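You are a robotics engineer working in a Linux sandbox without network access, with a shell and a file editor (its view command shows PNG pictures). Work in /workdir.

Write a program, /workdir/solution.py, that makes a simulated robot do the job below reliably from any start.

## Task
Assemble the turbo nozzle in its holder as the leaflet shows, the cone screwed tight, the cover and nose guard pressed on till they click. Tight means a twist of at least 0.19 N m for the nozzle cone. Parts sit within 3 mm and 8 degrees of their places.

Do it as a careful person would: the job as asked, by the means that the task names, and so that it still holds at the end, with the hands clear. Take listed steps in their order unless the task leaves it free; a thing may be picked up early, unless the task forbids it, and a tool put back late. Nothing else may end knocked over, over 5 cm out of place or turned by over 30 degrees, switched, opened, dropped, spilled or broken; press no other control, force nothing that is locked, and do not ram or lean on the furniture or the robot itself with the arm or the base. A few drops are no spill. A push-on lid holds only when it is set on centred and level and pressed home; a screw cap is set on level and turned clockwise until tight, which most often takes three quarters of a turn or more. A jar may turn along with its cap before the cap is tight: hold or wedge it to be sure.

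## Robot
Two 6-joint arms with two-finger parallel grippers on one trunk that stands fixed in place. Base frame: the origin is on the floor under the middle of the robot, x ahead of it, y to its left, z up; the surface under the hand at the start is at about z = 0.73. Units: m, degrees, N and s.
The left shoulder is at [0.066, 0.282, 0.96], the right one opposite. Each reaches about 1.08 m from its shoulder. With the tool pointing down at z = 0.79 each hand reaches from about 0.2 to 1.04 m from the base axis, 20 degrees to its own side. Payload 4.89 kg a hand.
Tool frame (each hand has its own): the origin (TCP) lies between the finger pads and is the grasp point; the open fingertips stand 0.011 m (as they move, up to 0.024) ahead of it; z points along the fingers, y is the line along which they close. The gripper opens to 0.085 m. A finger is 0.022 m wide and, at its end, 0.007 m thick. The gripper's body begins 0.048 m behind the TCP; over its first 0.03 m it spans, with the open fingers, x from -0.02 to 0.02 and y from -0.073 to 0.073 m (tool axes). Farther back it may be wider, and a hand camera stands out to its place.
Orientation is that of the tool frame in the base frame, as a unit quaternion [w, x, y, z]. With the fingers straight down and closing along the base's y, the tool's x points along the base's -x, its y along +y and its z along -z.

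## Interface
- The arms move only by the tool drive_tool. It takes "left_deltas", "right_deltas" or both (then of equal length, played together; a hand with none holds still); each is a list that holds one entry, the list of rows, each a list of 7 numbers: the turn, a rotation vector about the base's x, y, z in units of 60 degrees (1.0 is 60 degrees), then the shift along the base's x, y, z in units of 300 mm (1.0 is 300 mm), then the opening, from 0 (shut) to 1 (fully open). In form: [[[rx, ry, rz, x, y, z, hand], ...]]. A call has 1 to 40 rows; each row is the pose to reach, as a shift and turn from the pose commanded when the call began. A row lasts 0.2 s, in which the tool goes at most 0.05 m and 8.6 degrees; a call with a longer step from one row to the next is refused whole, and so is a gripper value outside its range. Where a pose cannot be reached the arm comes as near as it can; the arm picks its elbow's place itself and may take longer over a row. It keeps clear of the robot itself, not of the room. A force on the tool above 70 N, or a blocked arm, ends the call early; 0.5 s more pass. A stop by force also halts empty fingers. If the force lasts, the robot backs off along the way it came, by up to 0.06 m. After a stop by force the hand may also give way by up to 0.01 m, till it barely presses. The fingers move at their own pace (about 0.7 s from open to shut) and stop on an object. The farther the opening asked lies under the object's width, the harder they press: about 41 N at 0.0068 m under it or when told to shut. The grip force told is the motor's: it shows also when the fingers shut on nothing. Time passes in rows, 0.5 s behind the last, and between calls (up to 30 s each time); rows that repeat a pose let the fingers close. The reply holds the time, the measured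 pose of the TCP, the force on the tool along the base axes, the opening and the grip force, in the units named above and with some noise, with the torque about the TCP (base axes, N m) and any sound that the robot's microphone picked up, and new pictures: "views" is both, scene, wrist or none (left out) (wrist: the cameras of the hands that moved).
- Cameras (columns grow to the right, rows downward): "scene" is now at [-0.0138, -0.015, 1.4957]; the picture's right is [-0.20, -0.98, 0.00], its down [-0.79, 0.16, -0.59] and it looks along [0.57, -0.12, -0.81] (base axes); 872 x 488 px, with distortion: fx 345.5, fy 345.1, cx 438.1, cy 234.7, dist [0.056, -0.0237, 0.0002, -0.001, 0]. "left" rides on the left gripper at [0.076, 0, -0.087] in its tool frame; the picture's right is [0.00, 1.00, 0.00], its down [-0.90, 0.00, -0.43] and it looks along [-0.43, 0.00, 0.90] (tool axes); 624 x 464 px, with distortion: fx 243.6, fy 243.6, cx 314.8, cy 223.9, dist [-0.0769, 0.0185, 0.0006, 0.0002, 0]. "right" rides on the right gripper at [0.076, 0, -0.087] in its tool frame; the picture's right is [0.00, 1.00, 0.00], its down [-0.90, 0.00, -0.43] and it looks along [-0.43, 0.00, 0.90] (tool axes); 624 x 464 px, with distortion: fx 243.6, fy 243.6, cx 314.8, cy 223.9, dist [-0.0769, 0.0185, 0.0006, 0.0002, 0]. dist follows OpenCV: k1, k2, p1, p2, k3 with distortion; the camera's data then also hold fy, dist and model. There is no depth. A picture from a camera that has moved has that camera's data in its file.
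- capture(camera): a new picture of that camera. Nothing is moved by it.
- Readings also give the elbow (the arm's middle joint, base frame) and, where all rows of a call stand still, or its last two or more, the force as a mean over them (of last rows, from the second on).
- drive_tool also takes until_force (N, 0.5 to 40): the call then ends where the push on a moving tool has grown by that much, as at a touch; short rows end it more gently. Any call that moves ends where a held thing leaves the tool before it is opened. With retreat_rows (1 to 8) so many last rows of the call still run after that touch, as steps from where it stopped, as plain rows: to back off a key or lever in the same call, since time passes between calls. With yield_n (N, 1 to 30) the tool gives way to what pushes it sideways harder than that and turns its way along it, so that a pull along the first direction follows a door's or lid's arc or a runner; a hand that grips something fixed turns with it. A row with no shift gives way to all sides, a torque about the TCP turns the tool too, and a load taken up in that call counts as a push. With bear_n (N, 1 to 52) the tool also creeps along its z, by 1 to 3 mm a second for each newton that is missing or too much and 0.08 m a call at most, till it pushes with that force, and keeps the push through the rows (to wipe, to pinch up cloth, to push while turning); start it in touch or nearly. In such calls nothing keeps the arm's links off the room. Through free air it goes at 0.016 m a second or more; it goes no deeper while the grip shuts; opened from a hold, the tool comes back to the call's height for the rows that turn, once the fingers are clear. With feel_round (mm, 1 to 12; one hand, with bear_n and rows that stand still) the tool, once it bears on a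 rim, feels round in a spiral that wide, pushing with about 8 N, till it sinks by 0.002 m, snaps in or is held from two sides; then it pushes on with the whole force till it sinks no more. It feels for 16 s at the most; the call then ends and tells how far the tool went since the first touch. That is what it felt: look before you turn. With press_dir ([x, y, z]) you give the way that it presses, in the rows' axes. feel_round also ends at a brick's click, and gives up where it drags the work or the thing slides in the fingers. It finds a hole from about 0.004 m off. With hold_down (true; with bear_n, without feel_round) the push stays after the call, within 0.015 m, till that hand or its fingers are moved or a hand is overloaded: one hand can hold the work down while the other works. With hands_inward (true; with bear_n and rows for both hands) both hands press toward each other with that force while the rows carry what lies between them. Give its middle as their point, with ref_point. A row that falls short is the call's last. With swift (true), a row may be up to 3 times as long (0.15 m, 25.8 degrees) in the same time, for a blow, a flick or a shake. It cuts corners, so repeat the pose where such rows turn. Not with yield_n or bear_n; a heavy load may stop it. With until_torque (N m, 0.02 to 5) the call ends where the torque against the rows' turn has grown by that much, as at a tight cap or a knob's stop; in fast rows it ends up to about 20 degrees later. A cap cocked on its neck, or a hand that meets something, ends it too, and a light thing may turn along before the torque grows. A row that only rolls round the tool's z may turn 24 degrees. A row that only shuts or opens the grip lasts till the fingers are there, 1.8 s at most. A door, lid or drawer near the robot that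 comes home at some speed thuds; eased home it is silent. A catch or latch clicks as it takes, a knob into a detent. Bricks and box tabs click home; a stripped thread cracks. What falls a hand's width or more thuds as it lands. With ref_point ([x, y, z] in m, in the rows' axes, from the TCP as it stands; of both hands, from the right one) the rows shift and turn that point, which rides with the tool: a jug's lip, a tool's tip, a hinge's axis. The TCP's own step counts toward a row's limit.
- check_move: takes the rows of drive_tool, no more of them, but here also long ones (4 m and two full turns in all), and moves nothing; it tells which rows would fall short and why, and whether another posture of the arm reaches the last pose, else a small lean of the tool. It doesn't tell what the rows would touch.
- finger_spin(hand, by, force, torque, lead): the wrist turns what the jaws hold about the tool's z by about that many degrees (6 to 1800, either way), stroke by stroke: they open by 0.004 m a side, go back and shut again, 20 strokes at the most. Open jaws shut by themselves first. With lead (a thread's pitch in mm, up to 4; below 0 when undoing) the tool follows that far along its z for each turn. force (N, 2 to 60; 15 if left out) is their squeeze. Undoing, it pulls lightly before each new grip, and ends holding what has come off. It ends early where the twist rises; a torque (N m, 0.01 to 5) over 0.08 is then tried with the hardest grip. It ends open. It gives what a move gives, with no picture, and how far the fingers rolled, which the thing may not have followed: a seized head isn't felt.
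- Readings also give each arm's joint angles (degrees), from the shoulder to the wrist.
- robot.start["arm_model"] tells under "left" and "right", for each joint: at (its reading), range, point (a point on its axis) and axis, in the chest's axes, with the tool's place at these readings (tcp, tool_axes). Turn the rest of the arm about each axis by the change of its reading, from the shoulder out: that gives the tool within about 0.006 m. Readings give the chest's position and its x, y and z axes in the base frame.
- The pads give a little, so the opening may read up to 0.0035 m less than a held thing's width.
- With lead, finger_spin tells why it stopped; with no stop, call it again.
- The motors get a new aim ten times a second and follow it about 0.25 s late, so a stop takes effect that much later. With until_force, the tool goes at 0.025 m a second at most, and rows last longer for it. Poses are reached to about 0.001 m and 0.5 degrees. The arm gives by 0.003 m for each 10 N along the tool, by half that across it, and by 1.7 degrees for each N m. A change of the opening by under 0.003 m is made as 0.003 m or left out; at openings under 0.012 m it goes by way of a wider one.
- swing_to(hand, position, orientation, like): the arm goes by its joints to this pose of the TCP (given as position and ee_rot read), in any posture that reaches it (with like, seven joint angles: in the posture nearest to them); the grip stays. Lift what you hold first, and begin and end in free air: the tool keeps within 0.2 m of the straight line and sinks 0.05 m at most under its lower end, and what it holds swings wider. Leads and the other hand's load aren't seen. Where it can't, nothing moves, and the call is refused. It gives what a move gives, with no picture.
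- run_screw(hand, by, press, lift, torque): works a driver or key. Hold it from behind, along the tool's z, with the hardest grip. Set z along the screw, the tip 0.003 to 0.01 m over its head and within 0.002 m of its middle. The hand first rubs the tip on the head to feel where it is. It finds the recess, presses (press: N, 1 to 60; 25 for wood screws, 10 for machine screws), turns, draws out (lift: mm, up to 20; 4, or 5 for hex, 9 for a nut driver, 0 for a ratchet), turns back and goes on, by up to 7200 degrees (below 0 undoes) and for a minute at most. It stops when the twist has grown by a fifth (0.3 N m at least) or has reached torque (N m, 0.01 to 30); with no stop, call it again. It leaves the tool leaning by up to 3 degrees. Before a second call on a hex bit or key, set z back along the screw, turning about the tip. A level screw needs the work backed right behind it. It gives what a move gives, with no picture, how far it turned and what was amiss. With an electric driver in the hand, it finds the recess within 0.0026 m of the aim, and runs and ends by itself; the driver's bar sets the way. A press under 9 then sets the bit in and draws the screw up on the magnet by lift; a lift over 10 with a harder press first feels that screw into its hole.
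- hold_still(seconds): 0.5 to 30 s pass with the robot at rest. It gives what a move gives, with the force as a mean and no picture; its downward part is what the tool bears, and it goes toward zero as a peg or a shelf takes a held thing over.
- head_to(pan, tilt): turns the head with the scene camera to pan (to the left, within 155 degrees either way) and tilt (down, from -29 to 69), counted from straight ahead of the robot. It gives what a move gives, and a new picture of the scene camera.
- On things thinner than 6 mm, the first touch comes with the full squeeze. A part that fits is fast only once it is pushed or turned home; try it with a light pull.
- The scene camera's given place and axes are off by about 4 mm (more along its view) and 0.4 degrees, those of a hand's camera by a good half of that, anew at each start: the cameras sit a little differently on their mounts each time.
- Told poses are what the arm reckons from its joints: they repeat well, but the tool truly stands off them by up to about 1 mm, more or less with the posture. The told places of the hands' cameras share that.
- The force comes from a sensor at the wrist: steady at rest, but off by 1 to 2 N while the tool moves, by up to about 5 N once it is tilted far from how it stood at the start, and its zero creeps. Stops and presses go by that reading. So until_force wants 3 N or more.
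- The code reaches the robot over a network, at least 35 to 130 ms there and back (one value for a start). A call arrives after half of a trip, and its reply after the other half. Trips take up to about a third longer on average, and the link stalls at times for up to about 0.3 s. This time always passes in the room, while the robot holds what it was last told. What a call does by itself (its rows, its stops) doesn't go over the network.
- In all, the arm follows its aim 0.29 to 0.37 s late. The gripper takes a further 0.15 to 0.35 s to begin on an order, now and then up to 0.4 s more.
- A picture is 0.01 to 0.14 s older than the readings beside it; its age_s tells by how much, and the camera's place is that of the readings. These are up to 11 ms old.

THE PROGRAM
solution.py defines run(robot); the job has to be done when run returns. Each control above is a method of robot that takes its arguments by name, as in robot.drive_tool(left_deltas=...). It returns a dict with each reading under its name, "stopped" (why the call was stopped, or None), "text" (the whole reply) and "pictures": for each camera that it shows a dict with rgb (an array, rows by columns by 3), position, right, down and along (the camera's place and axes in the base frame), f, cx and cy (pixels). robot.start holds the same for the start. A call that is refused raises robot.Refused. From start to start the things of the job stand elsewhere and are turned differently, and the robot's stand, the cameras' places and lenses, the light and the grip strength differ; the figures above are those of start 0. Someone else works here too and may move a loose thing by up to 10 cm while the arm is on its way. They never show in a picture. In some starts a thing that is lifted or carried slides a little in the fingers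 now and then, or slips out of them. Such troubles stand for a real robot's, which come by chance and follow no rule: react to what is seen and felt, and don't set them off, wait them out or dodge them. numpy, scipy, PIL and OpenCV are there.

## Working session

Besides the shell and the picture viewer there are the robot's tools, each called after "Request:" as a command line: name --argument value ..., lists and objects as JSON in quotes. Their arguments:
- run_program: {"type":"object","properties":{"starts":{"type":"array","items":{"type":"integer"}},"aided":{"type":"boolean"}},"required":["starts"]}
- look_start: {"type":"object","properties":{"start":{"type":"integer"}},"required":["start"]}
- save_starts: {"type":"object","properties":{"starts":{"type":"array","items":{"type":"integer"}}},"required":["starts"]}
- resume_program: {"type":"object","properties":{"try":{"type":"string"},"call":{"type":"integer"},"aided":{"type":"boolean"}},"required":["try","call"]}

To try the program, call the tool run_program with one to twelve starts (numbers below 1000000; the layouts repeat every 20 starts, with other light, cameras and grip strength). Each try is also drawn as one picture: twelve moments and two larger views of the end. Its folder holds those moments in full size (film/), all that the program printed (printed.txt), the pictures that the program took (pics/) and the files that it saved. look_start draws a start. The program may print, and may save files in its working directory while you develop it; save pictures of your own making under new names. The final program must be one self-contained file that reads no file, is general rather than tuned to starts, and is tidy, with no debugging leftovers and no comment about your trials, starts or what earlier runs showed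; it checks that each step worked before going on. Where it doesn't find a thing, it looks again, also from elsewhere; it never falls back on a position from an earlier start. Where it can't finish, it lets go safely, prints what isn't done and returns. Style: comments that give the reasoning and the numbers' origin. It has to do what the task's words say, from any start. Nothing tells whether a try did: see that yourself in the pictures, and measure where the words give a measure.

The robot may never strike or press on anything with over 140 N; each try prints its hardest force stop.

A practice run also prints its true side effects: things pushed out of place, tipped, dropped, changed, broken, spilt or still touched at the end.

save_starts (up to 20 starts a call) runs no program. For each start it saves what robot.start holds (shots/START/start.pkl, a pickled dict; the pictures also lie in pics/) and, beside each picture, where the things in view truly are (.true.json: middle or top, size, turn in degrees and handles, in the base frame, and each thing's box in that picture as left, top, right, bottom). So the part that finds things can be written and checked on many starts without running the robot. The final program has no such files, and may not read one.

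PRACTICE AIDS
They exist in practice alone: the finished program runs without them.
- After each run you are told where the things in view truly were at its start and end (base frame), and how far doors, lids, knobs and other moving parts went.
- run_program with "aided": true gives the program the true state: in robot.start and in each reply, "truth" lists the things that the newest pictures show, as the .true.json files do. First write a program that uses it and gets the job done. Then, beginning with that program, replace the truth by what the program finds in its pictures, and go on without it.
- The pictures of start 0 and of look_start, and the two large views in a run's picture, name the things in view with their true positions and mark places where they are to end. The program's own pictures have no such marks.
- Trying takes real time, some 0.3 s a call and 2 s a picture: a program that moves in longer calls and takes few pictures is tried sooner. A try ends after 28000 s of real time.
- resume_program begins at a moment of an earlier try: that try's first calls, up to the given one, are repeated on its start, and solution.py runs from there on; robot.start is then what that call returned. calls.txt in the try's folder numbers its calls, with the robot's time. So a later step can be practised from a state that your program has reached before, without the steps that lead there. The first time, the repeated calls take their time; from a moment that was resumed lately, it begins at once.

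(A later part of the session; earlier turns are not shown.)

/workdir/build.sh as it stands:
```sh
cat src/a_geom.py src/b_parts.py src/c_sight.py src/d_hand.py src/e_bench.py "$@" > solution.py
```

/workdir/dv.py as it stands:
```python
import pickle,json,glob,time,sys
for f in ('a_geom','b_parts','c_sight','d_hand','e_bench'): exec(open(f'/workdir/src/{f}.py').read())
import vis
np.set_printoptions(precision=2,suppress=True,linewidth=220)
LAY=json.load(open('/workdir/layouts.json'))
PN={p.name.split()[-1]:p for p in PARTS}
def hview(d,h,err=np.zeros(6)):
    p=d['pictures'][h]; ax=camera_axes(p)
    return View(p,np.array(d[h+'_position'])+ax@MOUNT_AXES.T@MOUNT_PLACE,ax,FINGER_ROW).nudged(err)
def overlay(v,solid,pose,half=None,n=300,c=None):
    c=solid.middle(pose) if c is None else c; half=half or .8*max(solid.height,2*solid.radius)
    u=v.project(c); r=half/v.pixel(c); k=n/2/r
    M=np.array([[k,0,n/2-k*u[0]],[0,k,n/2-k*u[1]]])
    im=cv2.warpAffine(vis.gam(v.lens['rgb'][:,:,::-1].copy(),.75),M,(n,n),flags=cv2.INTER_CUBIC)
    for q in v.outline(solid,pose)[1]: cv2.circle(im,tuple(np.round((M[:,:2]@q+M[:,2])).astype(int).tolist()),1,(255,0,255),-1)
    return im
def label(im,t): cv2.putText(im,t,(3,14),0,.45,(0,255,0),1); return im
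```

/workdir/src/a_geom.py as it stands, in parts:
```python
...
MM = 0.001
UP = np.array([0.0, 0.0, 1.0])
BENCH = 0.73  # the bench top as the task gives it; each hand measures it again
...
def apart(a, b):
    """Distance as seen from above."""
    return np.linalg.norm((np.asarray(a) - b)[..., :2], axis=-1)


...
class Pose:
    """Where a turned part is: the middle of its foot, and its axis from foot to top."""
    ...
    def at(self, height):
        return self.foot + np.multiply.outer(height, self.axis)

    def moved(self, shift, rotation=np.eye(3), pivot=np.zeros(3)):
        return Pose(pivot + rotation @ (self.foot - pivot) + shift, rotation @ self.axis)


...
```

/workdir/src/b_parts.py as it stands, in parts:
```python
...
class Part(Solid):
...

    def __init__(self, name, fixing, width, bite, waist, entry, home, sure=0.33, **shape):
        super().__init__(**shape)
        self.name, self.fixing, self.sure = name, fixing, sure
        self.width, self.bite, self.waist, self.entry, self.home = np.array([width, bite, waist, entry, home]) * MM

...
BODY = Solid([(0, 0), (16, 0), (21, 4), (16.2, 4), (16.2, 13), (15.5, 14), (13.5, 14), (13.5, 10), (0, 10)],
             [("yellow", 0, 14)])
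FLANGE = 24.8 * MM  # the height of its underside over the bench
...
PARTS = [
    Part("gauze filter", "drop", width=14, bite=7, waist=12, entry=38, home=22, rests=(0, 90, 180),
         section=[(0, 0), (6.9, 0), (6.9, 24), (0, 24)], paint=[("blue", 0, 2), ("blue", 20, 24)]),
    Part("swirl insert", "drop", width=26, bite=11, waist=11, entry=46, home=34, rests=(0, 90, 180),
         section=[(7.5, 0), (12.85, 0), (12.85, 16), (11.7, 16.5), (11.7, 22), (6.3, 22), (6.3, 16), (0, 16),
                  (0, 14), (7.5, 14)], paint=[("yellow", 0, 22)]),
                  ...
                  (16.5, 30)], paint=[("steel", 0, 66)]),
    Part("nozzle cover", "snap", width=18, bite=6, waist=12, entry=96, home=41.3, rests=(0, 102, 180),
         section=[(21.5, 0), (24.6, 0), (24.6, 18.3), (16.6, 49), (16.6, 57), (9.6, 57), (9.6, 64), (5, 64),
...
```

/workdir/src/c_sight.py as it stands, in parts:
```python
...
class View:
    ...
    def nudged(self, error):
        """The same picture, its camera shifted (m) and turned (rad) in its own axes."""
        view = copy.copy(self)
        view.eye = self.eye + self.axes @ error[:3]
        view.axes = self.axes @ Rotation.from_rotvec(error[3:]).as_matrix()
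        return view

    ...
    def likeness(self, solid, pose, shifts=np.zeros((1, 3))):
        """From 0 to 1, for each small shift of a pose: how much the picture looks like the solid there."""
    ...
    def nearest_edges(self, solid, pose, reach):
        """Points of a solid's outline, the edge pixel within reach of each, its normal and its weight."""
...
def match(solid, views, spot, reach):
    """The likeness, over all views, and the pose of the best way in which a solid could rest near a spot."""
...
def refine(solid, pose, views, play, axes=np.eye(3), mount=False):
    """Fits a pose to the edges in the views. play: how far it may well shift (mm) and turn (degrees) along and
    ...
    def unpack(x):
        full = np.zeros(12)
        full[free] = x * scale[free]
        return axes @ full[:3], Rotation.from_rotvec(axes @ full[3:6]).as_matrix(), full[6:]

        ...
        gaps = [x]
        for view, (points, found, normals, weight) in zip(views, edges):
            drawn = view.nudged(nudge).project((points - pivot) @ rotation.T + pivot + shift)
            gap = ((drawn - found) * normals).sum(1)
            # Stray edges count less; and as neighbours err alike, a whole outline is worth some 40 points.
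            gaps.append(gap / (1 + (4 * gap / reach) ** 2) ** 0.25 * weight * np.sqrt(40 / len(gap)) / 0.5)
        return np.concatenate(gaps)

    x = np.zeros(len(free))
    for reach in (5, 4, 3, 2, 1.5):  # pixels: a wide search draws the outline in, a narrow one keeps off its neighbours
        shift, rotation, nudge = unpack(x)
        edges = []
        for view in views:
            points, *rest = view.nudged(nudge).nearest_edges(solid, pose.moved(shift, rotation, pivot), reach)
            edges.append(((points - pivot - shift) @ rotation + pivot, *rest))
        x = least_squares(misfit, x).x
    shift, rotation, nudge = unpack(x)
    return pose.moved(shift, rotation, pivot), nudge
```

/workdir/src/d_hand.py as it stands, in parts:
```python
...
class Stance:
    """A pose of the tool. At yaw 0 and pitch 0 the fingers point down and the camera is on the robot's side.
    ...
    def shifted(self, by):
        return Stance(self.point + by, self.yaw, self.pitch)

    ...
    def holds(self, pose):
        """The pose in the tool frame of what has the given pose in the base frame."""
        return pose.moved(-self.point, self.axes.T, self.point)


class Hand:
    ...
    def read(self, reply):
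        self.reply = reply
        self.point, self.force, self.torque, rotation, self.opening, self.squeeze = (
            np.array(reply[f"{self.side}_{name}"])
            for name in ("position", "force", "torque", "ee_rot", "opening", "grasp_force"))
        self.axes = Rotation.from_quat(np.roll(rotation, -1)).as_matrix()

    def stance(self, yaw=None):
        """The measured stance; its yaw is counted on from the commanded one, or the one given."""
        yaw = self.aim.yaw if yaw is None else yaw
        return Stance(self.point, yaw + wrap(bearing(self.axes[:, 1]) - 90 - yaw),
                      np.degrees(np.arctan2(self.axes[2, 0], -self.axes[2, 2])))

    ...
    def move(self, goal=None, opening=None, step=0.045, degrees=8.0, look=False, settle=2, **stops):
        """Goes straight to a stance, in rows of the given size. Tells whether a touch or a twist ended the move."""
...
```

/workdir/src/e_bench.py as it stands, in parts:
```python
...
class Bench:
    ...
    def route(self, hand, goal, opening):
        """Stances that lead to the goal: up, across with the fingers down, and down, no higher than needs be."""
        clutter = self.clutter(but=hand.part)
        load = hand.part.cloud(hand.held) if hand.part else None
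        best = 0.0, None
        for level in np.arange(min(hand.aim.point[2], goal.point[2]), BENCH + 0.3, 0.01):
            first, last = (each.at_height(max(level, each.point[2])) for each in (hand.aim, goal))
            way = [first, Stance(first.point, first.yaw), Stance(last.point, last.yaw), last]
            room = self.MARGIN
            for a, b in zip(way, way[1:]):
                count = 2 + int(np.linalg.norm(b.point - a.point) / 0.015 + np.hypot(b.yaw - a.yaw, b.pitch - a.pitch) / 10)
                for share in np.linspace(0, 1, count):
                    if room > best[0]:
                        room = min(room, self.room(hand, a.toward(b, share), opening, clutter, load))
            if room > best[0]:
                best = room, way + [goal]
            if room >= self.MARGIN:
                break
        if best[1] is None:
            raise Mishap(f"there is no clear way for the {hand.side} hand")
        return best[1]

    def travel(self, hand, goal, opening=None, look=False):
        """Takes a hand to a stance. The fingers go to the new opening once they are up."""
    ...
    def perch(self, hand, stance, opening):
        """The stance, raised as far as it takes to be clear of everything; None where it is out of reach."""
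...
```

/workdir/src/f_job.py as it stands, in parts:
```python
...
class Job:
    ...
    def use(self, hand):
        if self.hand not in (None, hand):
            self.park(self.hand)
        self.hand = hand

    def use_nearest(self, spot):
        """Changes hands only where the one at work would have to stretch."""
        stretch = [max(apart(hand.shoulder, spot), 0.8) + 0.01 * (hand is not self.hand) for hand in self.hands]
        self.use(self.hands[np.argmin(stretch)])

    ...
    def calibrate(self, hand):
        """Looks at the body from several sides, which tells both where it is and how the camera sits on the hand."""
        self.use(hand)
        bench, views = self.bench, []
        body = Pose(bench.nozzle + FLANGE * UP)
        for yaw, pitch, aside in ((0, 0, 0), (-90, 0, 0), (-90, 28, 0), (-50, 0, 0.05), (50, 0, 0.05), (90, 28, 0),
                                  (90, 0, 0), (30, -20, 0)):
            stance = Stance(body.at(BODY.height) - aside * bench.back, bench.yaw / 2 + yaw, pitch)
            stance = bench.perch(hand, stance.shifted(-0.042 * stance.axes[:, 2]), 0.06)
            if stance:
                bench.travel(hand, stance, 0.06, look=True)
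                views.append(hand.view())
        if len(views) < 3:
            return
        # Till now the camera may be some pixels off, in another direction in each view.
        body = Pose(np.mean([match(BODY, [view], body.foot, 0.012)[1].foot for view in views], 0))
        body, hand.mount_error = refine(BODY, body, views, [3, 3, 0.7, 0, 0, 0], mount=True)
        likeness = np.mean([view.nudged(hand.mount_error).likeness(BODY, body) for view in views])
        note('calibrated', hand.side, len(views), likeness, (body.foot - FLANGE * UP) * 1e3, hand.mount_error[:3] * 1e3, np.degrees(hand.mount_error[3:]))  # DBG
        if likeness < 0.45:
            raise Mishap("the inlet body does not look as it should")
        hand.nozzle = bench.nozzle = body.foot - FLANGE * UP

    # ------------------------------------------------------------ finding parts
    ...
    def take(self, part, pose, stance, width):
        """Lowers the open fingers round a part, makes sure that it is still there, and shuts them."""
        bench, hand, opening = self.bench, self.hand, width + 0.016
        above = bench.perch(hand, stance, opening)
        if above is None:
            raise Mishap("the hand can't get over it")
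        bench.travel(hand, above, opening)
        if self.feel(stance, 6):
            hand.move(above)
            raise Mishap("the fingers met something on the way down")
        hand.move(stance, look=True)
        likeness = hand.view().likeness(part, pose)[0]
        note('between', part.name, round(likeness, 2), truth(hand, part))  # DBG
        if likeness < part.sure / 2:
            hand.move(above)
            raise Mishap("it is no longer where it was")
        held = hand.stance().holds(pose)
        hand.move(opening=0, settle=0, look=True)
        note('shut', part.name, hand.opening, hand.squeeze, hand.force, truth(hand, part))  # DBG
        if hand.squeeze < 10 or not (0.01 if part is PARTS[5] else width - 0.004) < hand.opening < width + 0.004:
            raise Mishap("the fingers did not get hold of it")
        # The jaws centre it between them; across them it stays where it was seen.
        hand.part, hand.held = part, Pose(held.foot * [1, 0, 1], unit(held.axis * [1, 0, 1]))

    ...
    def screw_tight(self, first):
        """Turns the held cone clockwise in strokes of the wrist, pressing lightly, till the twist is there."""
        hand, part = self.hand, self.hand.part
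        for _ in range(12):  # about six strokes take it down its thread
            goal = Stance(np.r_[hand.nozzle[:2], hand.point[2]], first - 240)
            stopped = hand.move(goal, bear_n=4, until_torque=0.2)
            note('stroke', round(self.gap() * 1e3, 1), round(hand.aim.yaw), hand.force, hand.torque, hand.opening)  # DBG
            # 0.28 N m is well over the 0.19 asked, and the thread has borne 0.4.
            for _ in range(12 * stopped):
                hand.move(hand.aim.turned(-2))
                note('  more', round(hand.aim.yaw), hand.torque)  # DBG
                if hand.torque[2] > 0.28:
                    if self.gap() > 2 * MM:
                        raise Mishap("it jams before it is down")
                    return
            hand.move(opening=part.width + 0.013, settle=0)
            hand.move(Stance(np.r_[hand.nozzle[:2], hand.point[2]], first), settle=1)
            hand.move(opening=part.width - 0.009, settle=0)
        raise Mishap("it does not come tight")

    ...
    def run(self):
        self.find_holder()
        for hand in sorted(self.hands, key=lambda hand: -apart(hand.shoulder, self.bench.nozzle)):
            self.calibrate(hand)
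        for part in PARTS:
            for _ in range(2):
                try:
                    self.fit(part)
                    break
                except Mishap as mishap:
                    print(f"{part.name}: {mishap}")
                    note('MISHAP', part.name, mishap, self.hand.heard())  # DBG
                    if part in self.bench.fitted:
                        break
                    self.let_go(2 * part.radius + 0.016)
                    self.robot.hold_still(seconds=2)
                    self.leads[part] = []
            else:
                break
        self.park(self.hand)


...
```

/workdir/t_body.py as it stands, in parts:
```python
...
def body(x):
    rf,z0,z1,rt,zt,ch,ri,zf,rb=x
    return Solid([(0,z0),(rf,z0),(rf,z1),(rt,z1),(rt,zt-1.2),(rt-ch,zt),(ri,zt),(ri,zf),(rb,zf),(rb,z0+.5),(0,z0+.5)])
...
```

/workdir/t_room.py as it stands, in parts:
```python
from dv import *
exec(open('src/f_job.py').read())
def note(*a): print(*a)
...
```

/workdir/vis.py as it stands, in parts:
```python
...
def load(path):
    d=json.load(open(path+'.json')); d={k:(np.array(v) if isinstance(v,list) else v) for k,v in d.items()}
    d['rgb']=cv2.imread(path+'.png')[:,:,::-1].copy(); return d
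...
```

View /workdir/runs/023_start21/film.png

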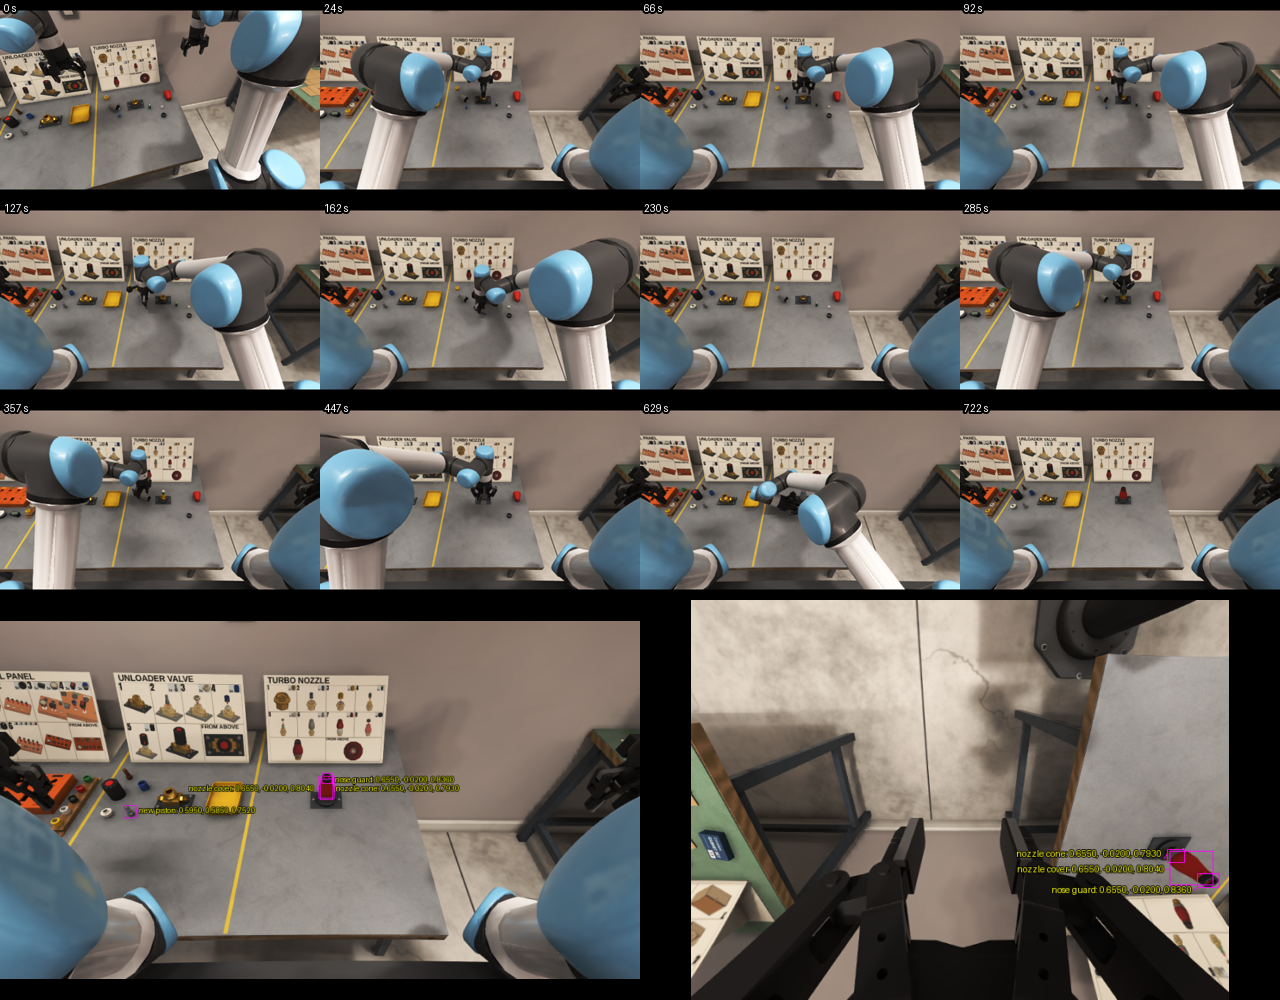

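```bash
cd /workdir && cat > lg.py <<'E'
import pickle,sys,numpy as np,glob
np.set_printoptions(precision=1,suppress=True,linewidth=220)
log=pickle.load(open(glob.glob(f'runs/{sys.argv[1]}*/log.pkl')[0],'rb'))
for i in range(int(sys.argv[2]),int(sys.argv[3])+1):
    n,k,d=log[i]
    h='left' if 'left_deltas' in k else 'right'
    rows=k.get(h+'_deltas',[[]])[0]
    if 'refused' in d: print(i,n,d); continue
    print(i,n,h,len(rows),np.array(rows[-1])*[60,60,60,300,300,300,85] if rows else '',{a:b for a,b in k.items() if 'deltas' not in a and a!='views'},'t',d['time_s'],np.array(d[h+'_position'])*1e3,'op',d[h+'_opening'],d[h+'_grasp_force'],'F',d[h+'_force'],'Tz',d[h+'_torque'][2],d['stopped'] or '',[l for l in d['text'].split('\n') if 'heard' in l] or '')
E
python3 lg.py 023 140 144; python3 lg.py 023 197 208;  python3 -c "
import pickle
log=pickle.load(open('runs/023_start21/log.pkl','rb')); print(log[142][2]['text']); print(log[203][2]['text'][:400])"
```

```text
140 drive_tool left 1 [0. 0. 0. 0. 0. 0. 0.] {} t 348.0 [652.2 107.  762.1] op 0.042 27.6 F [-1.2, -0.2, 0.6] Tz 0.01  
141 drive_tool left 2 [ 0.  0.  0.  0.  0. 30.  0.] {} t 349.3 [652. 107. 793.] op 0.0395 2.0 F [-0.8, 0.4, -0.4] Tz 0.03  
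142 drive_tool left 9 [ 30.  -26.5   0.    0.    0.    0.    0. ] {} t 350.4 [654.7 107.  797.1] op 0.0 17.9 F [-0.2, 0.5, 10.3] Tz 0.01 stopped in row 1 (left hand): the held thing left the tool; the commanded pose is now the measured one 
143 drive_tool left 1 [ 0.   0.   0.   0.   0.   0.  57.8] {} t 352.5 [654.7 107.1 797.1] op 0.0577 0.1 F [-0.9, 0.5, -0.6] Tz 0.05  
144 hold_still right 0  {'seconds': 2} t 355.1 [ 380.1 -550.  1049.8] op 0.0308 0.0 F [0.8, 0.0, 0.1] Tz -0.01  
197 drive_tool left 1 [ 0.  0.  0.  0.  0.  0. 33.] {} t 545.5 [655.3 -20.7 792.3] op 0.0416 22.4 F [0.0, 0.0, -0.1] Tz -0.02  
198 drive_tool left 31 [  0.    0.  120.    0.1   0.2  -1.3  33. ] {'bear_n': 4, 'until_torque': 0.2} t 552.5 [656.1 -19.6 791.7] op 0.0416 21.9 F [1.6, 0.6, 3.9] Tz 0.02  
199 drive_tool left 1 [ 0.  0.  0.  0.  0.  0. 55.] {} t 554.2 [656.2 -19.6 791.7] op 0.0556 0.1 F [-0.3, 0.2, 0.1] Tz -0.01  
200 drive_tool left 40 [   0.1    0.1 -136.2   -0.4   -0.3    0.    55. ] {} t 563.0 [655.3 -20.3 789.4] op 0.0556 0.1 F [-0.1, -0.7, -0.1] Tz -0.01  
201 drive_tool left 9 [ 0.  -0.  16.1  0.1  0.1  0.7 55. ] {} t 565.5 [655.3 -20.3 789.5] op 0.0556 0.0 F [-0.5, 0.4, -0.3] Tz -0.01  
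202 drive_tool left 1 [ 0.  0.  0.  0.  0.  0. 33.] {} t 567.5 [655.5 -20.3 789.6] op 0.0416 27.7 F [-0.2, 0.2, -0.2] Tz 0.0  
203 drive_tool left 31 [  0.    0.  120.    0.1   0.1  -1.4  33. ] {'bear_n': 4, 'until_torque': 0.2} t 574.4 [655.7 -19.7 788.7] op 0.0416 26.7 F [0.2, 0.2, 0.4] Tz -0.04 stopped in row 31 (left hand): the torque grew by the amount asked; the commanded pose is now the measured one 
204 drive_tool left 3 [-0.  0. -2.  0.  0.  0. 33.] {} t 575.8 [655.6 -19.7 788.7] op 0.0416 27.2 F [-1.1, 0.3, -0.5] Tz 0.0  
205 drive_tool left 3 [-0. -0. -2.  0.  0.  0. 33.] {} t 577.1 [655.6 -19.7 788.7] op 0.0416 27.2 F [-0.6, 0.8, 0.0] Tz 0.01  
206 drive_tool left 3 [ 0.  0. -2.  0.  0.  0. 33.] {} t 578.5 [655.6 -19.7 788.7] op 0.0416 27.4 F [-0.9, 0.1, -0.4] Tz 0.01  
207 drive_tool left 3 [ 0. -0. -2.  0.  0.  0. 33.] {} t 579.8 [655.7 -19.7 788.7] op 0.0416 27.3 F [-0.7, -0.2, 0.0] Tz 0.29  
208 drive_tool left 1 [ 0.  0.  0.  0.  0.  0. 56.] {} t 581.1 [655.7 -19.7 788.7] op 0.0563 0.1 F [-1.3, 0.0, -0.2] Tz -0.02  
time_s: 350.4
left_position: [0.6547, 0.107, 0.7971]
left_ee_rot: [0.144, 0.857, 0.386, -0.309]
left_force: [-0.2, 0.5, 10.3]
left_torque: [-0.08, -0.02, 0.01]
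left_opening: 0.0
left_grasp_force: 17.9
left_joint angles: [5.0, 45.7, 0.0, 80.4, 99.9, 58.6, -134.0]
left_elbow: [0.3619, 0.386, 1.2569]
right_position: [0.3798, -0.5501, 1.0499]
right_ee_rot: [0.002, 0.001, 1.0, 0.0]
right_force: [0.4, -0.1, 0.0]
right_torque: [0.0, 0.09, -0.01]
right_opening: 0.0308
right_grasp_force: 0.1
right_joint angles: [-45.0, -23.6, 0.0, 122.1, 98.6, 89.9, -45.0]
right_elbow: [-0.055, -0.2949, 1.3491]
left joints allow a turn about the tool's z of: [40.0, -310.0]
chest position: [-0.0003, 0.0002, 0.9601]
chest axes: [[1.0, 0.0, 0.0002], [0.0, 1.0, 0.0], [-0.0002, 0.0, 1.0]]
head pan, tilt: [0.0, 47.9]
stopped in row 1 (left hand): the held thing left the tool; the commanded pose is now the measured one
time_s: 574.4
left_position: [0.6557, -0.0197, 0.7887]
left_ee_rot: [-0.001, 0.963, 0.27, 0.0]
left_force: [0.2, 0.2, 0.4]
left_torque: [-0.04, 0.06, -0.04]
left_opening: 0.0416
left_grasp_force: 26.7
left_joint angles: [26.0, 46.2, 0.0, 78.6, 124.7, 90.1, -122.7]
left_elbow: [0.3323, 0.279, 1.2538]
right_position: [0.3801, -0.55, 1.0498]
right_ee_rot: [0.002, 0.001, 1.0, 0.0]
right_force: [0.2, 0
```

```bash
cd /workdir && cat > solution.py <<'E'
def run(robot):
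    out=[]
    for i in range(14):
        r=robot.drive_tool(left_deltas=[[[0,0,-1.5/60,0,0,0,0.033/0.085]]*3],views='none')
        import numpy as np
        q=r['left_ee_rot']; yaw=np.degrees(2*np.arctan2(q[2],q[1]))
        out.append('%.1f:%.2f%s'%(yaw,r['left_torque'][2],'!' if 'heard' in r['text'] else ''))
    print(' '.join(out))
    r=robot.drive_tool(left_deltas=[[[0,0,0,0,0,0,0.056/0.085]]*3],views='wrist')
E
```

```text
(no output)
```

Request:
resume_program --try "023_start21" --call 203 --aided true

```text
start 21: the program ran to its end; ended at 595 s after 15 calls; force stops 0; side effects: none; picture: runs/024_start21/film.png
truly, at the start (base frame, m): gauze filter middle [0.585, 0.086, 0.742], turned -64.0 degrees; swirl insert middle [0.753, 0.158, 0.741], turned 135.0 degrees; rotor middle [0.603, -0.105, 0.748], turned 156.0 degrees; ceramic seat middle [0.594, -0.182, 0.734], turned -34.0 degrees; nozzle cone middle [0.658, 0.115, 0.749], turned 49.0 degrees; nozzle cover middle [0.663, -0.243, 0.752], turned 179.0 degrees; nose guard middle [0.528, -0.176, 0.736], turned 102.0 degrees; yellow tray middle [0.655, 0.31, 0.741], turned -90.0 degrees; nozzle inlet body middle [0.655, -0.02, 0.751], turned -90.0 degrees
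truly, at the end (base frame, m): nozzle cone middle [0.655, -0.02, 0.793], turned -5.0 degrees; nozzle cover middle [0.663, -0.243, 0.752], turned 179.0 degrees; nose guard middle [0.528, -0.176, 0.736], turned 102.0 degrees; nozzle inlet body middle [0.655, -0.02, 0.751], turned -93.0 degrees; leaflet middle [0.929, -0.02, 0.863], turned -90.0 degrees
30.6:0.01 29.1:0.00 27.7:0.00 26.0:0.01 25.1:0.29 23.5:0.31 22.1:0.32 20.7:0.33 19.2:0.32 17.7:0.34 16.1:0.35 14.8:0.43 13.0:0.45 11.8:0.42
```

```bash
cd /workdir && python3 - <<'E'
p='src/f_job.py'; s=open(p).read()
s=s.replace("""        hand.move(opening=0, settle=0, look=True)
""","""        hand.move(opening=least - 0.009, settle=0, look=True)  # the jaws give their whole force 0.0068 m under a width
""")
s=s.replace("""not (0.01 if part is PARTS[5] else width - 0.004) < hand.opening < width + 0.004:""","""not least - 0.005 < hand.opening < width + 0.004:""")
s=s.replace("""        held = hand.stance().holds(pose)
        hand.move(opening=least""","""        held, least = hand.stance().holds(pose), min(width, part.squashed)
        hand.move(opening=least""")
s=s.replace("""            hand.move(opening=part.width + 0.013, settle=0)
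            hand.move(Stance(np.r_[hand.nozzle[:2], hand.point[2]], first), settle=1)
""","""            back = Stance(np.r_[hand.nozzle[:2], hand.point[2]], first)
            hand.move(Stance(back.point + 1.2 * MM * UP, hand.aim.yaw), part.width + 0.013, settle=3)
            hand.aim = hand.stance()
            hand.move(back, settle=1)
""")
s=s.replace("for _ in range(2):\n                try","for _ in range(4):\n                try")
s=s.replace("""        stretch = [max(apart(hand.shoulder, spot), 0.8) + 0.01 * (hand is not self.hand) for hand in self.hands]
        self.use(self.hands[np.argmin(stretch)])""","""        self.use(min(self.hands, key=lambda hand: max(apart(hand.shoulder, spot), 0.8) + 0.01 * (hand is not self.hand)))""")
s=s.replace("""        hand.nozzle = bench.nozzle = body.foot - FLANGE * UP
""","""        hand.nozzle = bench.nozzle = body.foot - FLANGE * UP
""")
open(p,'w').write(s)
p='src/b_parts.py'; s=open(p).read()
s=s.replace("home, sure=0.33, **shape):","home, sure=0.33, squashed=np.inf, **shape):")
s=s.replace("""        self.name, self.fixing, self.sure = name, fixing, sure
""","""        self.name, self.fixing, self.sure, self.squashed = name, fixing, sure, squashed * MM
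""")
s=s.replace("""about 0.6 of the least it showed.\"\"\"""","""about 0.6 of the least it showed;
    squashed: the width that a soft part gives to in the jaws.\"\"\"""")
s=s.replace("home=41.3, rests","home=41.3, squashed=18, rests")
open(p,'w').write(s)
E
sh build.sh src/f_job.py devlog2.py
```

```text
(no output)
```

Request:
run_program --starts '[22,23,24,28]' --aided true

```text
start 22: the program ran to its end; ended at 336 s after 130 calls; force stops 0; side effects: none; picture: runs/025_start22/film.png
truly, at the start (base frame, m): gauze filter middle [0.571, -0.115, 0.742], turned 155.0 degrees; swirl insert middle [0.552, 0.055, 0.741], turned 172.0 degrees; rotor middle [0.776, -0.078, 0.748], turned -66.0 degrees; ceramic seat middle [0.652, 0.083, 0.734], turned 21.0 degrees; nozzle cone middle [0.697, 0.199, 0.749], turned -54.0 degrees; nozzle cover middle [0.751, 0.041, 0.752], turned 122.0 degrees; nose guard middle [0.559, -0.164, 0.736], turned -130.0 degrees; yellow tray middle [0.655, 0.31, 0.741], turned -90.0 degrees; nozzle inlet body middle [0.655, -0.02, 0.751], turned -90.0 degrees
truly, at the end (base frame, m): gauze filter middle [0.655, -0.024, 0.767], turned 151.0 degrees; swirl insert middle [0.552, 0.055, 0.741], turned 172.0 degrees; rotor middle [0.776, -0.078, 0.748], turned -66.0 degrees; ceramic seat middle [0.652, 0.083, 0.734], turned 21.0 degrees; nozzle cone middle [0.697, 0.199, 0.749], turned -54.0 degrees; nozzle cover middle [0.751, 0.041, 0.752], turned 122.0 degrees; nose guard middle [0.559, -0.164, 0.736], turned -130.0 degrees; new piston middle [0.595, 0.585, 0.752], turned -90.0 degrees
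gauze filter: it is no longer where it was
gauze filter: it is no longer where it was
gauze filter: it is no longer where it was
gauze filter: it does not go down onto its place

start 23: the program ran to its end; ended at 16 s after 6 calls; force stops 0; side effects: none; picture: runs/025_start23/film.png
truly, at the start (base frame, m): gauze filter middle [0.516, -0.2, 0.742], turned 157.0 degrees; swirl insert middle [0.643, -0.058, 0.741], turned 97.0 degrees; rotor middle [0.633, -0.142, 0.748], turned 40.0 degrees; ceramic seat middle [0.688, 0.014, 0.734], turned -58.0 degrees; nozzle cone middle [0.561, -0.128, 0.749], turned 33.0 degrees; nozzle cover middle [0.599, -0.245, 0.752], turned 87.0 degrees; nose guard middle [0.788, -0.029, 0.736], turned 72.0 degrees; yellow tray middle [0.705, 0.21, 0.741], turned -90.0 degrees; nozzle inlet body middle [0.705, -0.12, 0.751], turned -90.0 degrees; leaflet middle [0.955, -0.116, 0.863], turned -83.0 degrees
truly, at the end (base frame, m): gauze filter middle [0.516, -0.2, 0.742], turned 157.0 degrees; swirl insert middle [0.643, -0.058, 0.741], turned 97.0 degrees; rotor middle [0.633, -0.142, 0.748], turned 40.0 degrees; ceramic seat middle [0.688, 0.014, 0.734], turned -58.0 degrees; nozzle cone middle [0.561, -0.128, 0.749], turned 33.0 degrees; nozzle cover middle [0.599, -0.245, 0.752], turned 87.0 degrees; nose guard middle [0.788, -0.029, 0.736], turned 72.0 degrees; nozzle inlet body middle [0.705, -0.12, 0.751], turned -90.0 degrees; leaflet middle [0.955, -0.116, 0.863], turned -83.0 degrees; new piston middle [0.645, 0.485, 0.752], turned -90.0 degrees
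CRASH <run_path>.Mishap: there is no clear way for the right hand

start 24: the program ran to its end; ended at 15 s after 6 calls; force stops 0; side effects: none; picture: runs/025_start24/film.png
truly, at the start (base frame, m): gauze filter middle [0.564, 0.078, 0.742], turned 29.0 degrees; swirl insert middle [0.65, -0.055, 0.741], turned 82.0 degrees; rotor middle [0.655, 0.136, 0.748], turned -106.0 degrees; ceramic seat middle [0.607, 0.127, 0.734], turned 169.0 degrees; nozzle cone middle [0.806, 0.11, 0.749], turned -113.0 degrees; nozzle cover middle [0.665, -0.176, 0.752], turned 127.0 degrees; nose guard middle [0.749, -0.06, 0.736], turned 172.0 degrees; yellow tray middle [0.705, 0.36, 0.741], turned -90.0 degrees; new piston middle [0.645, 0.635, 0.752], turned -90.0 degrees; nozzle inlet body middle [0.705, 0.03, 0.751], turned -90.0 degrees
truly, at the end (base frame, m): gauze filter middle [0.564, 0.078, 0.742], turned 29.0 degrees; swirl insert middle [0.65, -0.055, 0.741], turned 82.0 degrees; rotor middle [0.655, 0.136, 0.748], turned -106.0 degrees; ceramic seat middle [0.607, 0.127, 0.734], turned 169.0 degrees; nozzle cone middle [0.806, 0.11, 0.749], turned -113.0 degrees; nozzle cover middle [0.665, -0.176, 0.752], turned 127.0 degrees; nose guard middle [0.749, -0.06, 0.736], turned 172.0 degrees; nozzle inlet body middle [0.705, 0.03, 0.751], turned -90.0 degrees; leaflet middle [0.97, 0.06, 0.863], turned -89.0 degrees; yellow tray middle [0.705, 0.36, 0.741], turned -90.0 degrees
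CRASH <run_path>.Mishap: there is no clear way for the left hand

start 28: the program ran to its end; ended at 15 s after 6 calls; force stops 0; side effects: none; picture: runs/025_start28/film.png
truly, at the start (base frame, m): gauze filter middle [0.749, 0.066, 0.742], turned 138.0 degrees; swirl insert middle [0.833, -0.079, 0.741], turned 154.0 degrees; rotor middle [0.803, 0.146, 0.748], turned 110.0 degrees; ceramic seat middle [0.707, -0.187, 0.734], turned -5.0 degrees; nozzle cone middle [0.658, -0.143, 0.749], turned -95.0 degrees; nozzle cover middle [0.506, -0.017, 0.752], turned 78.0 degrees; nose guard middle [0.597, -0.002, 0.736], turned -89.0 degrees; nozzle inlet body middle [0.732, -0.053, 0.751], turned -135.0 degrees
truly, at the end (base frame, m): gauze filter middle [0.749, 0.066, 0.742], turned 138.0 degrees; swirl insert middle [0.833, -0.079, 0.741], turned 154.0 degrees; rotor middle [0.803, 0.146, 0.748], turned 110.0 degrees; ceramic seat middle [0.707, -0.187, 0.734], turned -5.0 degrees; nozzle cone middle [0.658, -0.143, 0.749], turned -95.0 degrees; nozzle cover middle [0.506, -0.017, 0.752], turned 78.0 degrees; nose guard middle [0.597, -0.002, 0.736], turned -89.0 degrees; nozzle inlet body middle [0.732, -0.053, 0.751], turned -135.0 degrees; leaflet middle [0.911, -0.239, 0.863], turned -136.0 degrees
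CRASH <run_path>.Mishap: there is no clear way for the right hand
```

```bash
cd /workdir; cat runs/025_start23/notes.txt | cut -c1-200 | tail -14; cat runs/025_start22/notes.txt | cut -c1-200 | grep -v survey
```

```text
    ~~~~~~~~^^^^^^
  File "solution.py", line 704, in use
    self.park(self.hand)
    ~~~~~~~~~^^^^^^^^^^^
  File "solution.py", line 697, in park
    self.bench.travel(hand, goal)
    ~~~~~~~~~~~~~~~~~^^^^^^^^^^^^
  File "solution.py", line 656, in travel
    *way, goal = self.route(hand, goal, width)
                 ~~~~~~~~~~^^^^^^^^^^^^^^^^^^^
  File "solution.py", line 650, in route
    raise Mishap(f"there is no clear way for the {hand.side} hand")
<run_path>.Mishap: there is no clear way for the right hand

[5] holder leads [(0.38, array([ 0.64, -0.02,  0.75])), (0.11, array([0.63, 0.46, 0.75])), (0.0, array([0.59, 0.28, 0.75]))]
[6] holder 0.6669 [ 0.65 -0.02  0.75]
[19] calibrated left 8 0.6219 [654.47 -20.31 729.74] [-1.12  2.58  3.75] [-0.03 -0.14 -0.26]
[34] calibrated right 8 0.5498 [654.25 -22.16 728.66] [1.52 0.65 0.93] [-0.25  0.02  0.59]
[41] seen gauze filter 0.66 [ 569.98 -115.85  739.39] tilt 0 0 dz -1.3 T(571 -115 742 t0 y155)
[44] between gauze filter 0 T(571 -115 742 t0 y155)
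[45] MISHAP gauze filter it is no longer where it was 
[53] seen gauze filter 0.71 [ 569.99 -115.96  739.1 ] tilt 0 0 dz -1.6 T(571 -115 742 t0 y155)
[56] between gauze filter 0 T(571 -115 742 t0 y155)
[57] MISHAP gauze filter it is no longer where it was 
[65] seen gauze filter 0.72 [ 569.87 -116.03  739.25] tilt 0 0 dz -1.4 T(571 -115 742 t0 y155)
[68] between gauze filter 0 T(571 -115 742 t0 y155)
[69] MISHAP gauze filter it is no longer where it was 
[77] seen gauze filter 0.67 [ 569.67 -115.51  739.78] tilt 0 0 dz -0.9 T(571 -115 742 t0 y155)
[80] between gauze filter 0.38 T(571 -115 742 t0 y155)
[81] shut gauze filter 0.0136 28.7 [-0.1 -0.5  0. ] T(571 -115 743 t0 y155)
[84] hover 0.0136 [0.12 0.33 0.  ] T(655 -21 785 t0 y155) off[-0.  1. -1.] dt-0
[86] bears 10.9 [0. 0. 0.] [0.32 0.73] [ 0.2 -0.3 -0.3]
[89] bears 11.1 [0. 0. 0.] [0.22 0.33] [-0.1  1.9  0. ]
[92] bears 11.4 [0.9 0.  0. ] [-0.78 -0.27] [-0.2  0.7  0.3]
[95] bears 3.2 [0.  0.9 0. ] [ 0.12 -0.07] [-0.5  0.5 -0.8]
[98] bears 2.3 [-0.9  0.   0. ] [0.42 0.43] [0.8 2.6 0.3]
[101] bears 4.8 [-0.  -0.9  0. ] [0.22 0.23] [-0.4  2.7 -0.9]
[104] bears 4.2 [1.8 0.  0. ] [-0.88  0.03] [-2.7  2.7 -1.1]
[107] bears 4.5 [1.27 1.27 0.  ] [-0.15 -0.45] [-2.2  1.1 -1.4]
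[110] bears 2.1 [0.  1.8 0. ] [ 0.32 -0.37] [-0.1  0.1  0.3]
[113] bears 2 [-1.27  1.27  0.  ] [0.69 0.35] [-0.2 -0.7  0. ]
[116] bears 3.2 [-1.8  0.   0. ] [0.32 0.23] [ 2.2  2.4 -0.8]
[119] bears 5.1 [-1.27 -1.27  0.  ] [0.39 0.3 ] [ 0.6  2.9 -1. ]
[122] bears 5.2 [-0.  -1.8  0. ] [-1.08  0.73] [ 0.1  3.2 -0.7]
[125] bears 7.4 [ 1.27 -1.27  0.  ] [-0.95 -0.6 ] [-0.4  2.5 -1.3]
[126] MISHAP gauze filter it does not go down onto its place 
```

```bash
cd /workdir && cat > t_cal2.py <<'E'
from dv import *
log=pickle.load(open(glob.glob(f'runs/{sys.argv[1]}*/log.pkl')[0],'rb'))
h=sys.argv[2]; a,b=int(sys.argv[3]),int(sys.argv[4])
views=[hview(log[i][2],h) for i in range(a,b+1) if h in log[i][2].get('pictures',{})]
T=[t for i in range(a,b+1) for t in log[i][2].get('truth',[]) if 'inlet' in t['name']]
c=np.array(T[0]['centre']); print(c,len(views))
body=Pose([c[0],c[1],.73+FLANGE])
ms=[match(BODY,[v],body.foot,.012) for v in views]
for m in ms: print(round(m[0],2),(m[1].foot-body.foot)*1e3)
b0=Pose(np.mean([m[1].foot for m in ms],0))
b1,err=refine(BODY,b0,views,[3,3,.7,0,0,0],mount=True)
print((b1.foot-body.foot)*1e3,err[:3]*1e3,np.degrees(err[3:]),[round(float(v.nudged(err).likeness(BODY,b1)[0]),2) for v in views])
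ims=[overlay(v.nudged(err),BODY,b1,half=.03) for v in views]
cv2.imwrite('o.png',np.vstack([np.hstack(ims[:4]),np.hstack(ims[4:8])]))
E
python3 t_cal2.py 025_start22 right 20 34
```

```text
[ 0.66 -0.02  0.75] 8
0.77 [-3.18 -3.78  0.  ]
0.72 [-1.66  3.18  0.  ]
0.79 [-2.76  2.63  0.  ]
0.28 [-6.55 -1.2   0.  ]
0.32 [ 0.   -4.84  0.  ]
0.69 [ 3.22 -3.69  0.  ]
0.79 [ 2.6  -4.39  0.  ]
0.75 [-3.16 -6.31  0.  ]
[-0.79 -2.15 -1.17] [1.55 0.71 0.64] [-0.24  0.01  0.6 ] [0.77, 0.52, 0.65, 0.24, 0.27, 0.53, 0.68, 0.73]
```

View /workdir/o.png

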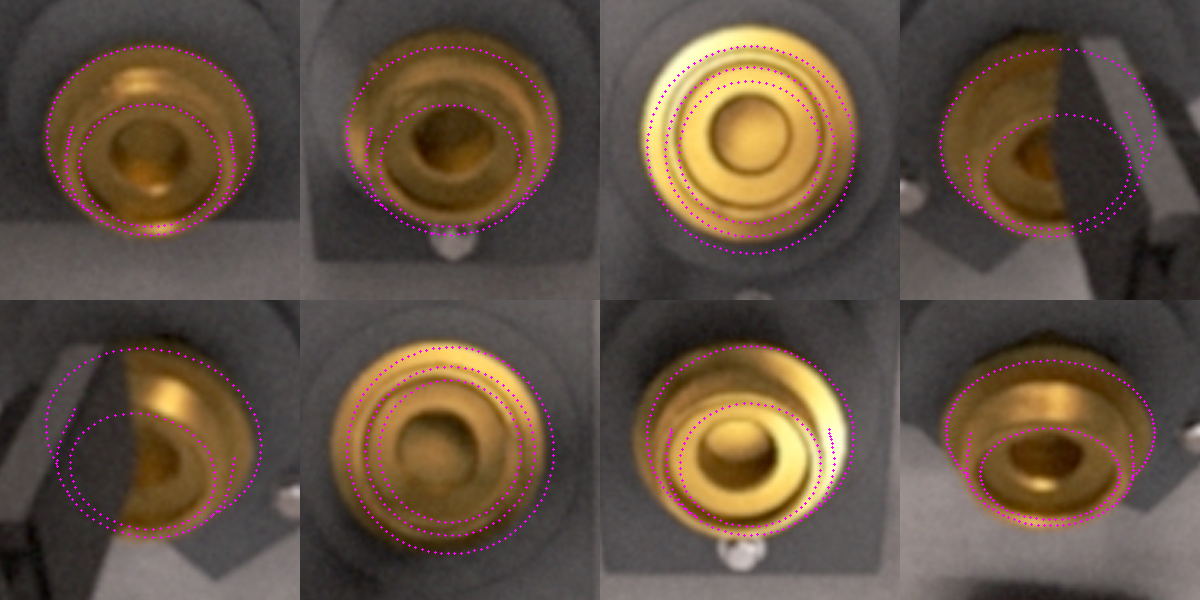

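```bash
cd /workdir && python3 - <<'E'
p='src/c_sight.py'; s=open(p).read()
s=s.replace("""    x = np.zeros(len(free))
    for reach in (5, 4, 3, 2, 1.5):  # pixels: a wide search draws the outline in, a narrow one keeps off its neighbours
        shift, rotation, nudge = unpack(x)
        edges = []
        for view in views:
            points, *rest = view.nudged(nudge).nearest_edges(solid, pose.moved(shift, rotation, pivot), reach)
            edges.append(((points - pivot - shift) @ rotation + pivot, *rest))
        x = least_squares(misfit, x).x
""","""    x = np.zeros(len(free))
    # A camera that is yet to be calibrated is some pixels off, in another direction in each view.
    heads = np.array([match(solid, [view], pose.foot, 0.015)[1].foot - pose.foot if mount else np.zeros(3)
                      for view in views])
    for reach in (5, 4, 3, 2, 1.5):  # pixels: a wide search draws the outline in, a narrow one keeps off its neighbours
        shift, rotation, nudge = unpack(x)
        edges = []
        for view, start in zip(views, shift + heads):
            points, *rest = view.nudged(nudge).nearest_edges(solid, pose.moved(start, rotation, pivot), reach)
            edges.append(((points - pivot - start) @ rotation + pivot, *rest))
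        x, heads = least_squares(misfit, x).x, 0 * heads
""")
open(p,'w').write(s)
E
grep -n "def resting" -A5 src/a_geom.py >/dev/null; sed -i 's/^b0=Pose.*/b0=Pose(body.foot+[.003,-.004,0])/' t_cal2.py; python3 t_cal2.py 025_start22 right 20 34 | tail -1;  python3 t_cal2.py 025_start22 left 7 19 | tail -1; python3 t_cal2.py 022 left 7 19 | tail -1;python3 t_cal2.py 022 right 20 34 | tail -1
```

```text
[ 0.23 -0.72  0.77] [2.86 2.62 3.01] [-0.28 -0.02 -0.09] [0.77, 0.67, 0.79, 0.21, 0.32, 0.69, 0.78, 0.74]
[-0.53 -0.32 -0.26] [-1.21  2.65  3.9 ] [-0.01 -0.12 -0.27] [0.78, 0.76, 0.67, 0.26, 0.19, 0.82, 0.74, 0.75]
[0.55 0.05 0.35] [-0.83  0.08 -3.69] [0.12 0.08 0.08] [0.78, 0.7, 0.7, 0.32, 0.31, 0.77, 0.76, 0.73]
[0.   0.72 0.65] [ 0.31 -0.59  3.06] [ 0.12 -0.05 -0.17] [0.79, 0.71, 0.8, 0.32, 0.33, 0.71, 0.74, 0.76]
```

```bash
cd /workdir && python3 - <<'E'
p='src/f_job.py'; s=open(p).read()
old=s[s.index("        for yaw, pitch, aside in ((0, 0, 0)"):s.index("            if stance:\n                bench.travel(hand, stance, 0.06, look=True)")]
new='''        # Two views have it off the picture's middle, which shows the camera's roll; all have it clear of the fingers.
        for yaw, pitch, x, y in ((0, 0, 0, 0), (-90, 0, 0, 0), (-90, 28, 0, 0), (-50, 0, 0.035, 0.05),
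                                 (50, 0, 0.035, -0.05), (90, 28, 0, 0), (90, 0, 0, 0), (30, -20, 0, 0)):
            stance = Stance(body.at(BODY.height), bench.yaw / 2 + yaw, pitch)
            stance = bench.perch(hand, stance.shifted(-stance.axes @ [x, y, 0.042]), 0.06)
'''
s=s.replace(old,new)
s=s.replace("""        # Till now the camera may be some pixels off, in another direction in each view.
        body = Pose(np.mean([match(BODY, [view], body.foot, 0.012)[1].foot for view in views], 0))
""","")
s=s.replace("[3, 3, 0.7, 0, 0, 0], mount=True","[8, 8, 0.7, 0, 0, 0], mount=True")
open(p,'w').write(s)
p='src/e_bench.py'; s=open(p).read()
s=s.replace("np.arange(min(hand.aim.point[2], goal.point[2]), BENCH + 0.3, 0.01)","min(hand.aim.point[2], goal.point[2]) + np.arange(0, 0.3, 0.01)")
open(p,'w').write(s)
E
sh build.sh src/f_job.py devlog2.py
```

```text
(no output)
```

Request:
run_program --starts '[22,23,24,28]' --aided true

```text
start 22: the program ran to its end; ended at 473 s after 107 calls; force stops 0; side effects: none; picture: runs/026_start22/film.png
truly, at the start (base frame, m): gauze filter middle [0.571, -0.115, 0.742], turned 155.0 degrees; swirl insert middle [0.552, 0.055, 0.741], turned 172.0 degrees; rotor middle [0.776, -0.078, 0.748], turned -66.0 degrees; ceramic seat middle [0.652, 0.083, 0.734], turned 21.0 degrees; nozzle cone middle [0.697, 0.199, 0.749], turned -54.0 degrees; nozzle cover middle [0.751, 0.041, 0.752], turned 122.0 degrees; nose guard middle [0.559, -0.164, 0.736], turned -130.0 degrees; yellow tray middle [0.655, 0.31, 0.741], turned -90.0 degrees; nozzle inlet body middle [0.655, -0.02, 0.751], turned -90.0 degrees
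truly, at the end (base frame, m): gauze filter middle [0.655, -0.02, 0.764], turned 154.0 degrees; swirl insert middle [0.552, 0.055, 0.741], turned 172.0 degrees; rotor middle [0.776, -0.078, 0.748], turned -66.0 degrees; ceramic seat middle [0.652, 0.083, 0.734], turned 21.0 degrees; nozzle cone middle [0.697, 0.199, 0.749], turned -54.0 degrees; nozzle cover middle [0.751, 0.041, 0.752], turned 122.0 degrees; nose guard middle [0.559, -0.164, 0.736], turned -130.0 degrees; new piston middle [0.595, 0.585, 0.752], turned -90.0 degrees
truly, parts that move: light switch rocker turns from -7 (shut) to 7 (open) degrees: 7 at the start, 7 to 7 on the way, 7 at the end
gauze filter: it slipped out of the fingers
gauze filter: it is nowhere to be seen
gauze filter: it is nowhere to be seen
gauze filter: it is nowhere to be seen

start 23: the program ran to its end; ended at 722 s after 255 calls; force stops 0; side effects: none; picture: runs/026_start23/film.png
truly, at the start (base frame, m): gauze filter middle [0.516, -0.2, 0.742], turned 157.0 degrees; swirl insert middle [0.643, -0.058, 0.741], turned 97.0 degrees; rotor middle [0.633, -0.142, 0.748], turned 40.0 degrees; ceramic seat middle [0.688, 0.014, 0.734], turned -58.0 degrees; nozzle cone middle [0.561, -0.128, 0.749], turned 33.0 degrees; nozzle cover middle [0.599, -0.245, 0.752], turned 87.0 degrees; nose guard middle [0.788, -0.029, 0.736], turned 72.0 degrees; yellow tray middle [0.705, 0.21, 0.741], turned -90.0 degrees; nozzle inlet body middle [0.705, -0.12, 0.751], turned -90.0 degrees; leaflet middle [0.955, -0.116, 0.863], turned -83.0 degrees
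truly, at the end (base frame, m): swirl insert middle [0.705, -0.12, 0.775], turned 96.0 degrees; rotor middle [0.705, -0.12, 0.799], turned 36.0 degrees; ceramic seat middle [0.705, -0.12, 0.815], turned -68.0 degrees; nozzle cone middle [0.705, -0.12, 0.799], turned -118.0 degrees; nozzle cover middle [0.599, -0.245, 0.752], turned 87.0 degrees; nose guard middle [0.788, -0.029, 0.736], turned 72.0 degrees; new piston middle [0.645, 0.485, 0.752], turned -90.0 degrees
nozzle cone: it slipped out of the fingers
nozzle cone: it slipped out of the fingers
nozzle cone: it does not go down onto its place
nozzle cone: it is nowhere to be seen

start 24: the program ran to its end; ended at 604 s after 224 calls; force stops 0; side effects: none; picture: runs/026_start24/film.png
truly, at the start (base frame, m): gauze filter middle [0.564, 0.078, 0.742], turned 29.0 degrees; swirl insert middle [0.65, -0.055, 0.741], turned 82.0 degrees; rotor middle [0.655, 0.136, 0.748], turned -106.0 degrees; ceramic seat middle [0.607, 0.127, 0.734], turned 169.0 degrees; nozzle cone middle [0.806, 0.11, 0.749], turned -113.0 degrees; nozzle cover middle [0.665, -0.176, 0.752], turned 127.0 degrees; nose guard middle [0.749, -0.06, 0.736], turned 172.0 degrees; yellow tray middle [0.705, 0.36, 0.741], turned -90.0 degrees; new piston middle [0.645, 0.635, 0.752], turned -90.0 degrees; nozzle inlet body middle [0.705, 0.03, 0.751], turned -90.0 degrees
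truly, at the end (base frame, m): nozzle cone middle [0.705, 0.03, 0.793], turned 7.0 degrees; nozzle cover middle [0.705, 0.03, 0.804], turned 90.0 degrees; nose guard middle [0.705, 0.03, 0.836], turned 172.0 degrees; new piston middle [0.645, 0.635, 0.752], turned -90.0 degrees

start 28: the program ran to its end; ended at 601 s after 221 calls; force stops 0; side effects: none; picture: runs/026_start28/film.png
truly, at the start (base frame, m): gauze filter middle [0.749, 0.066, 0.742], turned 138.0 degrees; swirl insert middle [0.833, -0.079, 0.741], turned 154.0 degrees; rotor middle [0.803, 0.146, 0.748], turned 110.0 degrees; ceramic seat middle [0.707, -0.187, 0.734], turned -5.0 degrees; nozzle cone middle [0.658, -0.143, 0.749], turned -95.0 degrees; nozzle cover middle [0.506, -0.017, 0.752], turned 78.0 degrees; nose guard middle [0.597, -0.002, 0.736], turned -89.0 degrees; nozzle inlet body middle [0.732, -0.053, 0.751], turned -135.0 degrees
truly, at the end (base frame, m): swirl insert middle [0.732, -0.053, 0.775], turned 151.0 degrees; rotor middle [0.732, -0.053, 0.799], turned 107.0 degrees; ceramic seat middle [0.732, -0.053, 0.815], turned -8.0 degrees; nozzle cone middle [0.732, -0.053, 0.793], turned -63.0 degrees; nozzle cover middle [0.732, -0.053, 0.804], turned 120.0 degrees; nose guard middle [0.732, -0.053, 0.836], turned -89.0 degrees
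```

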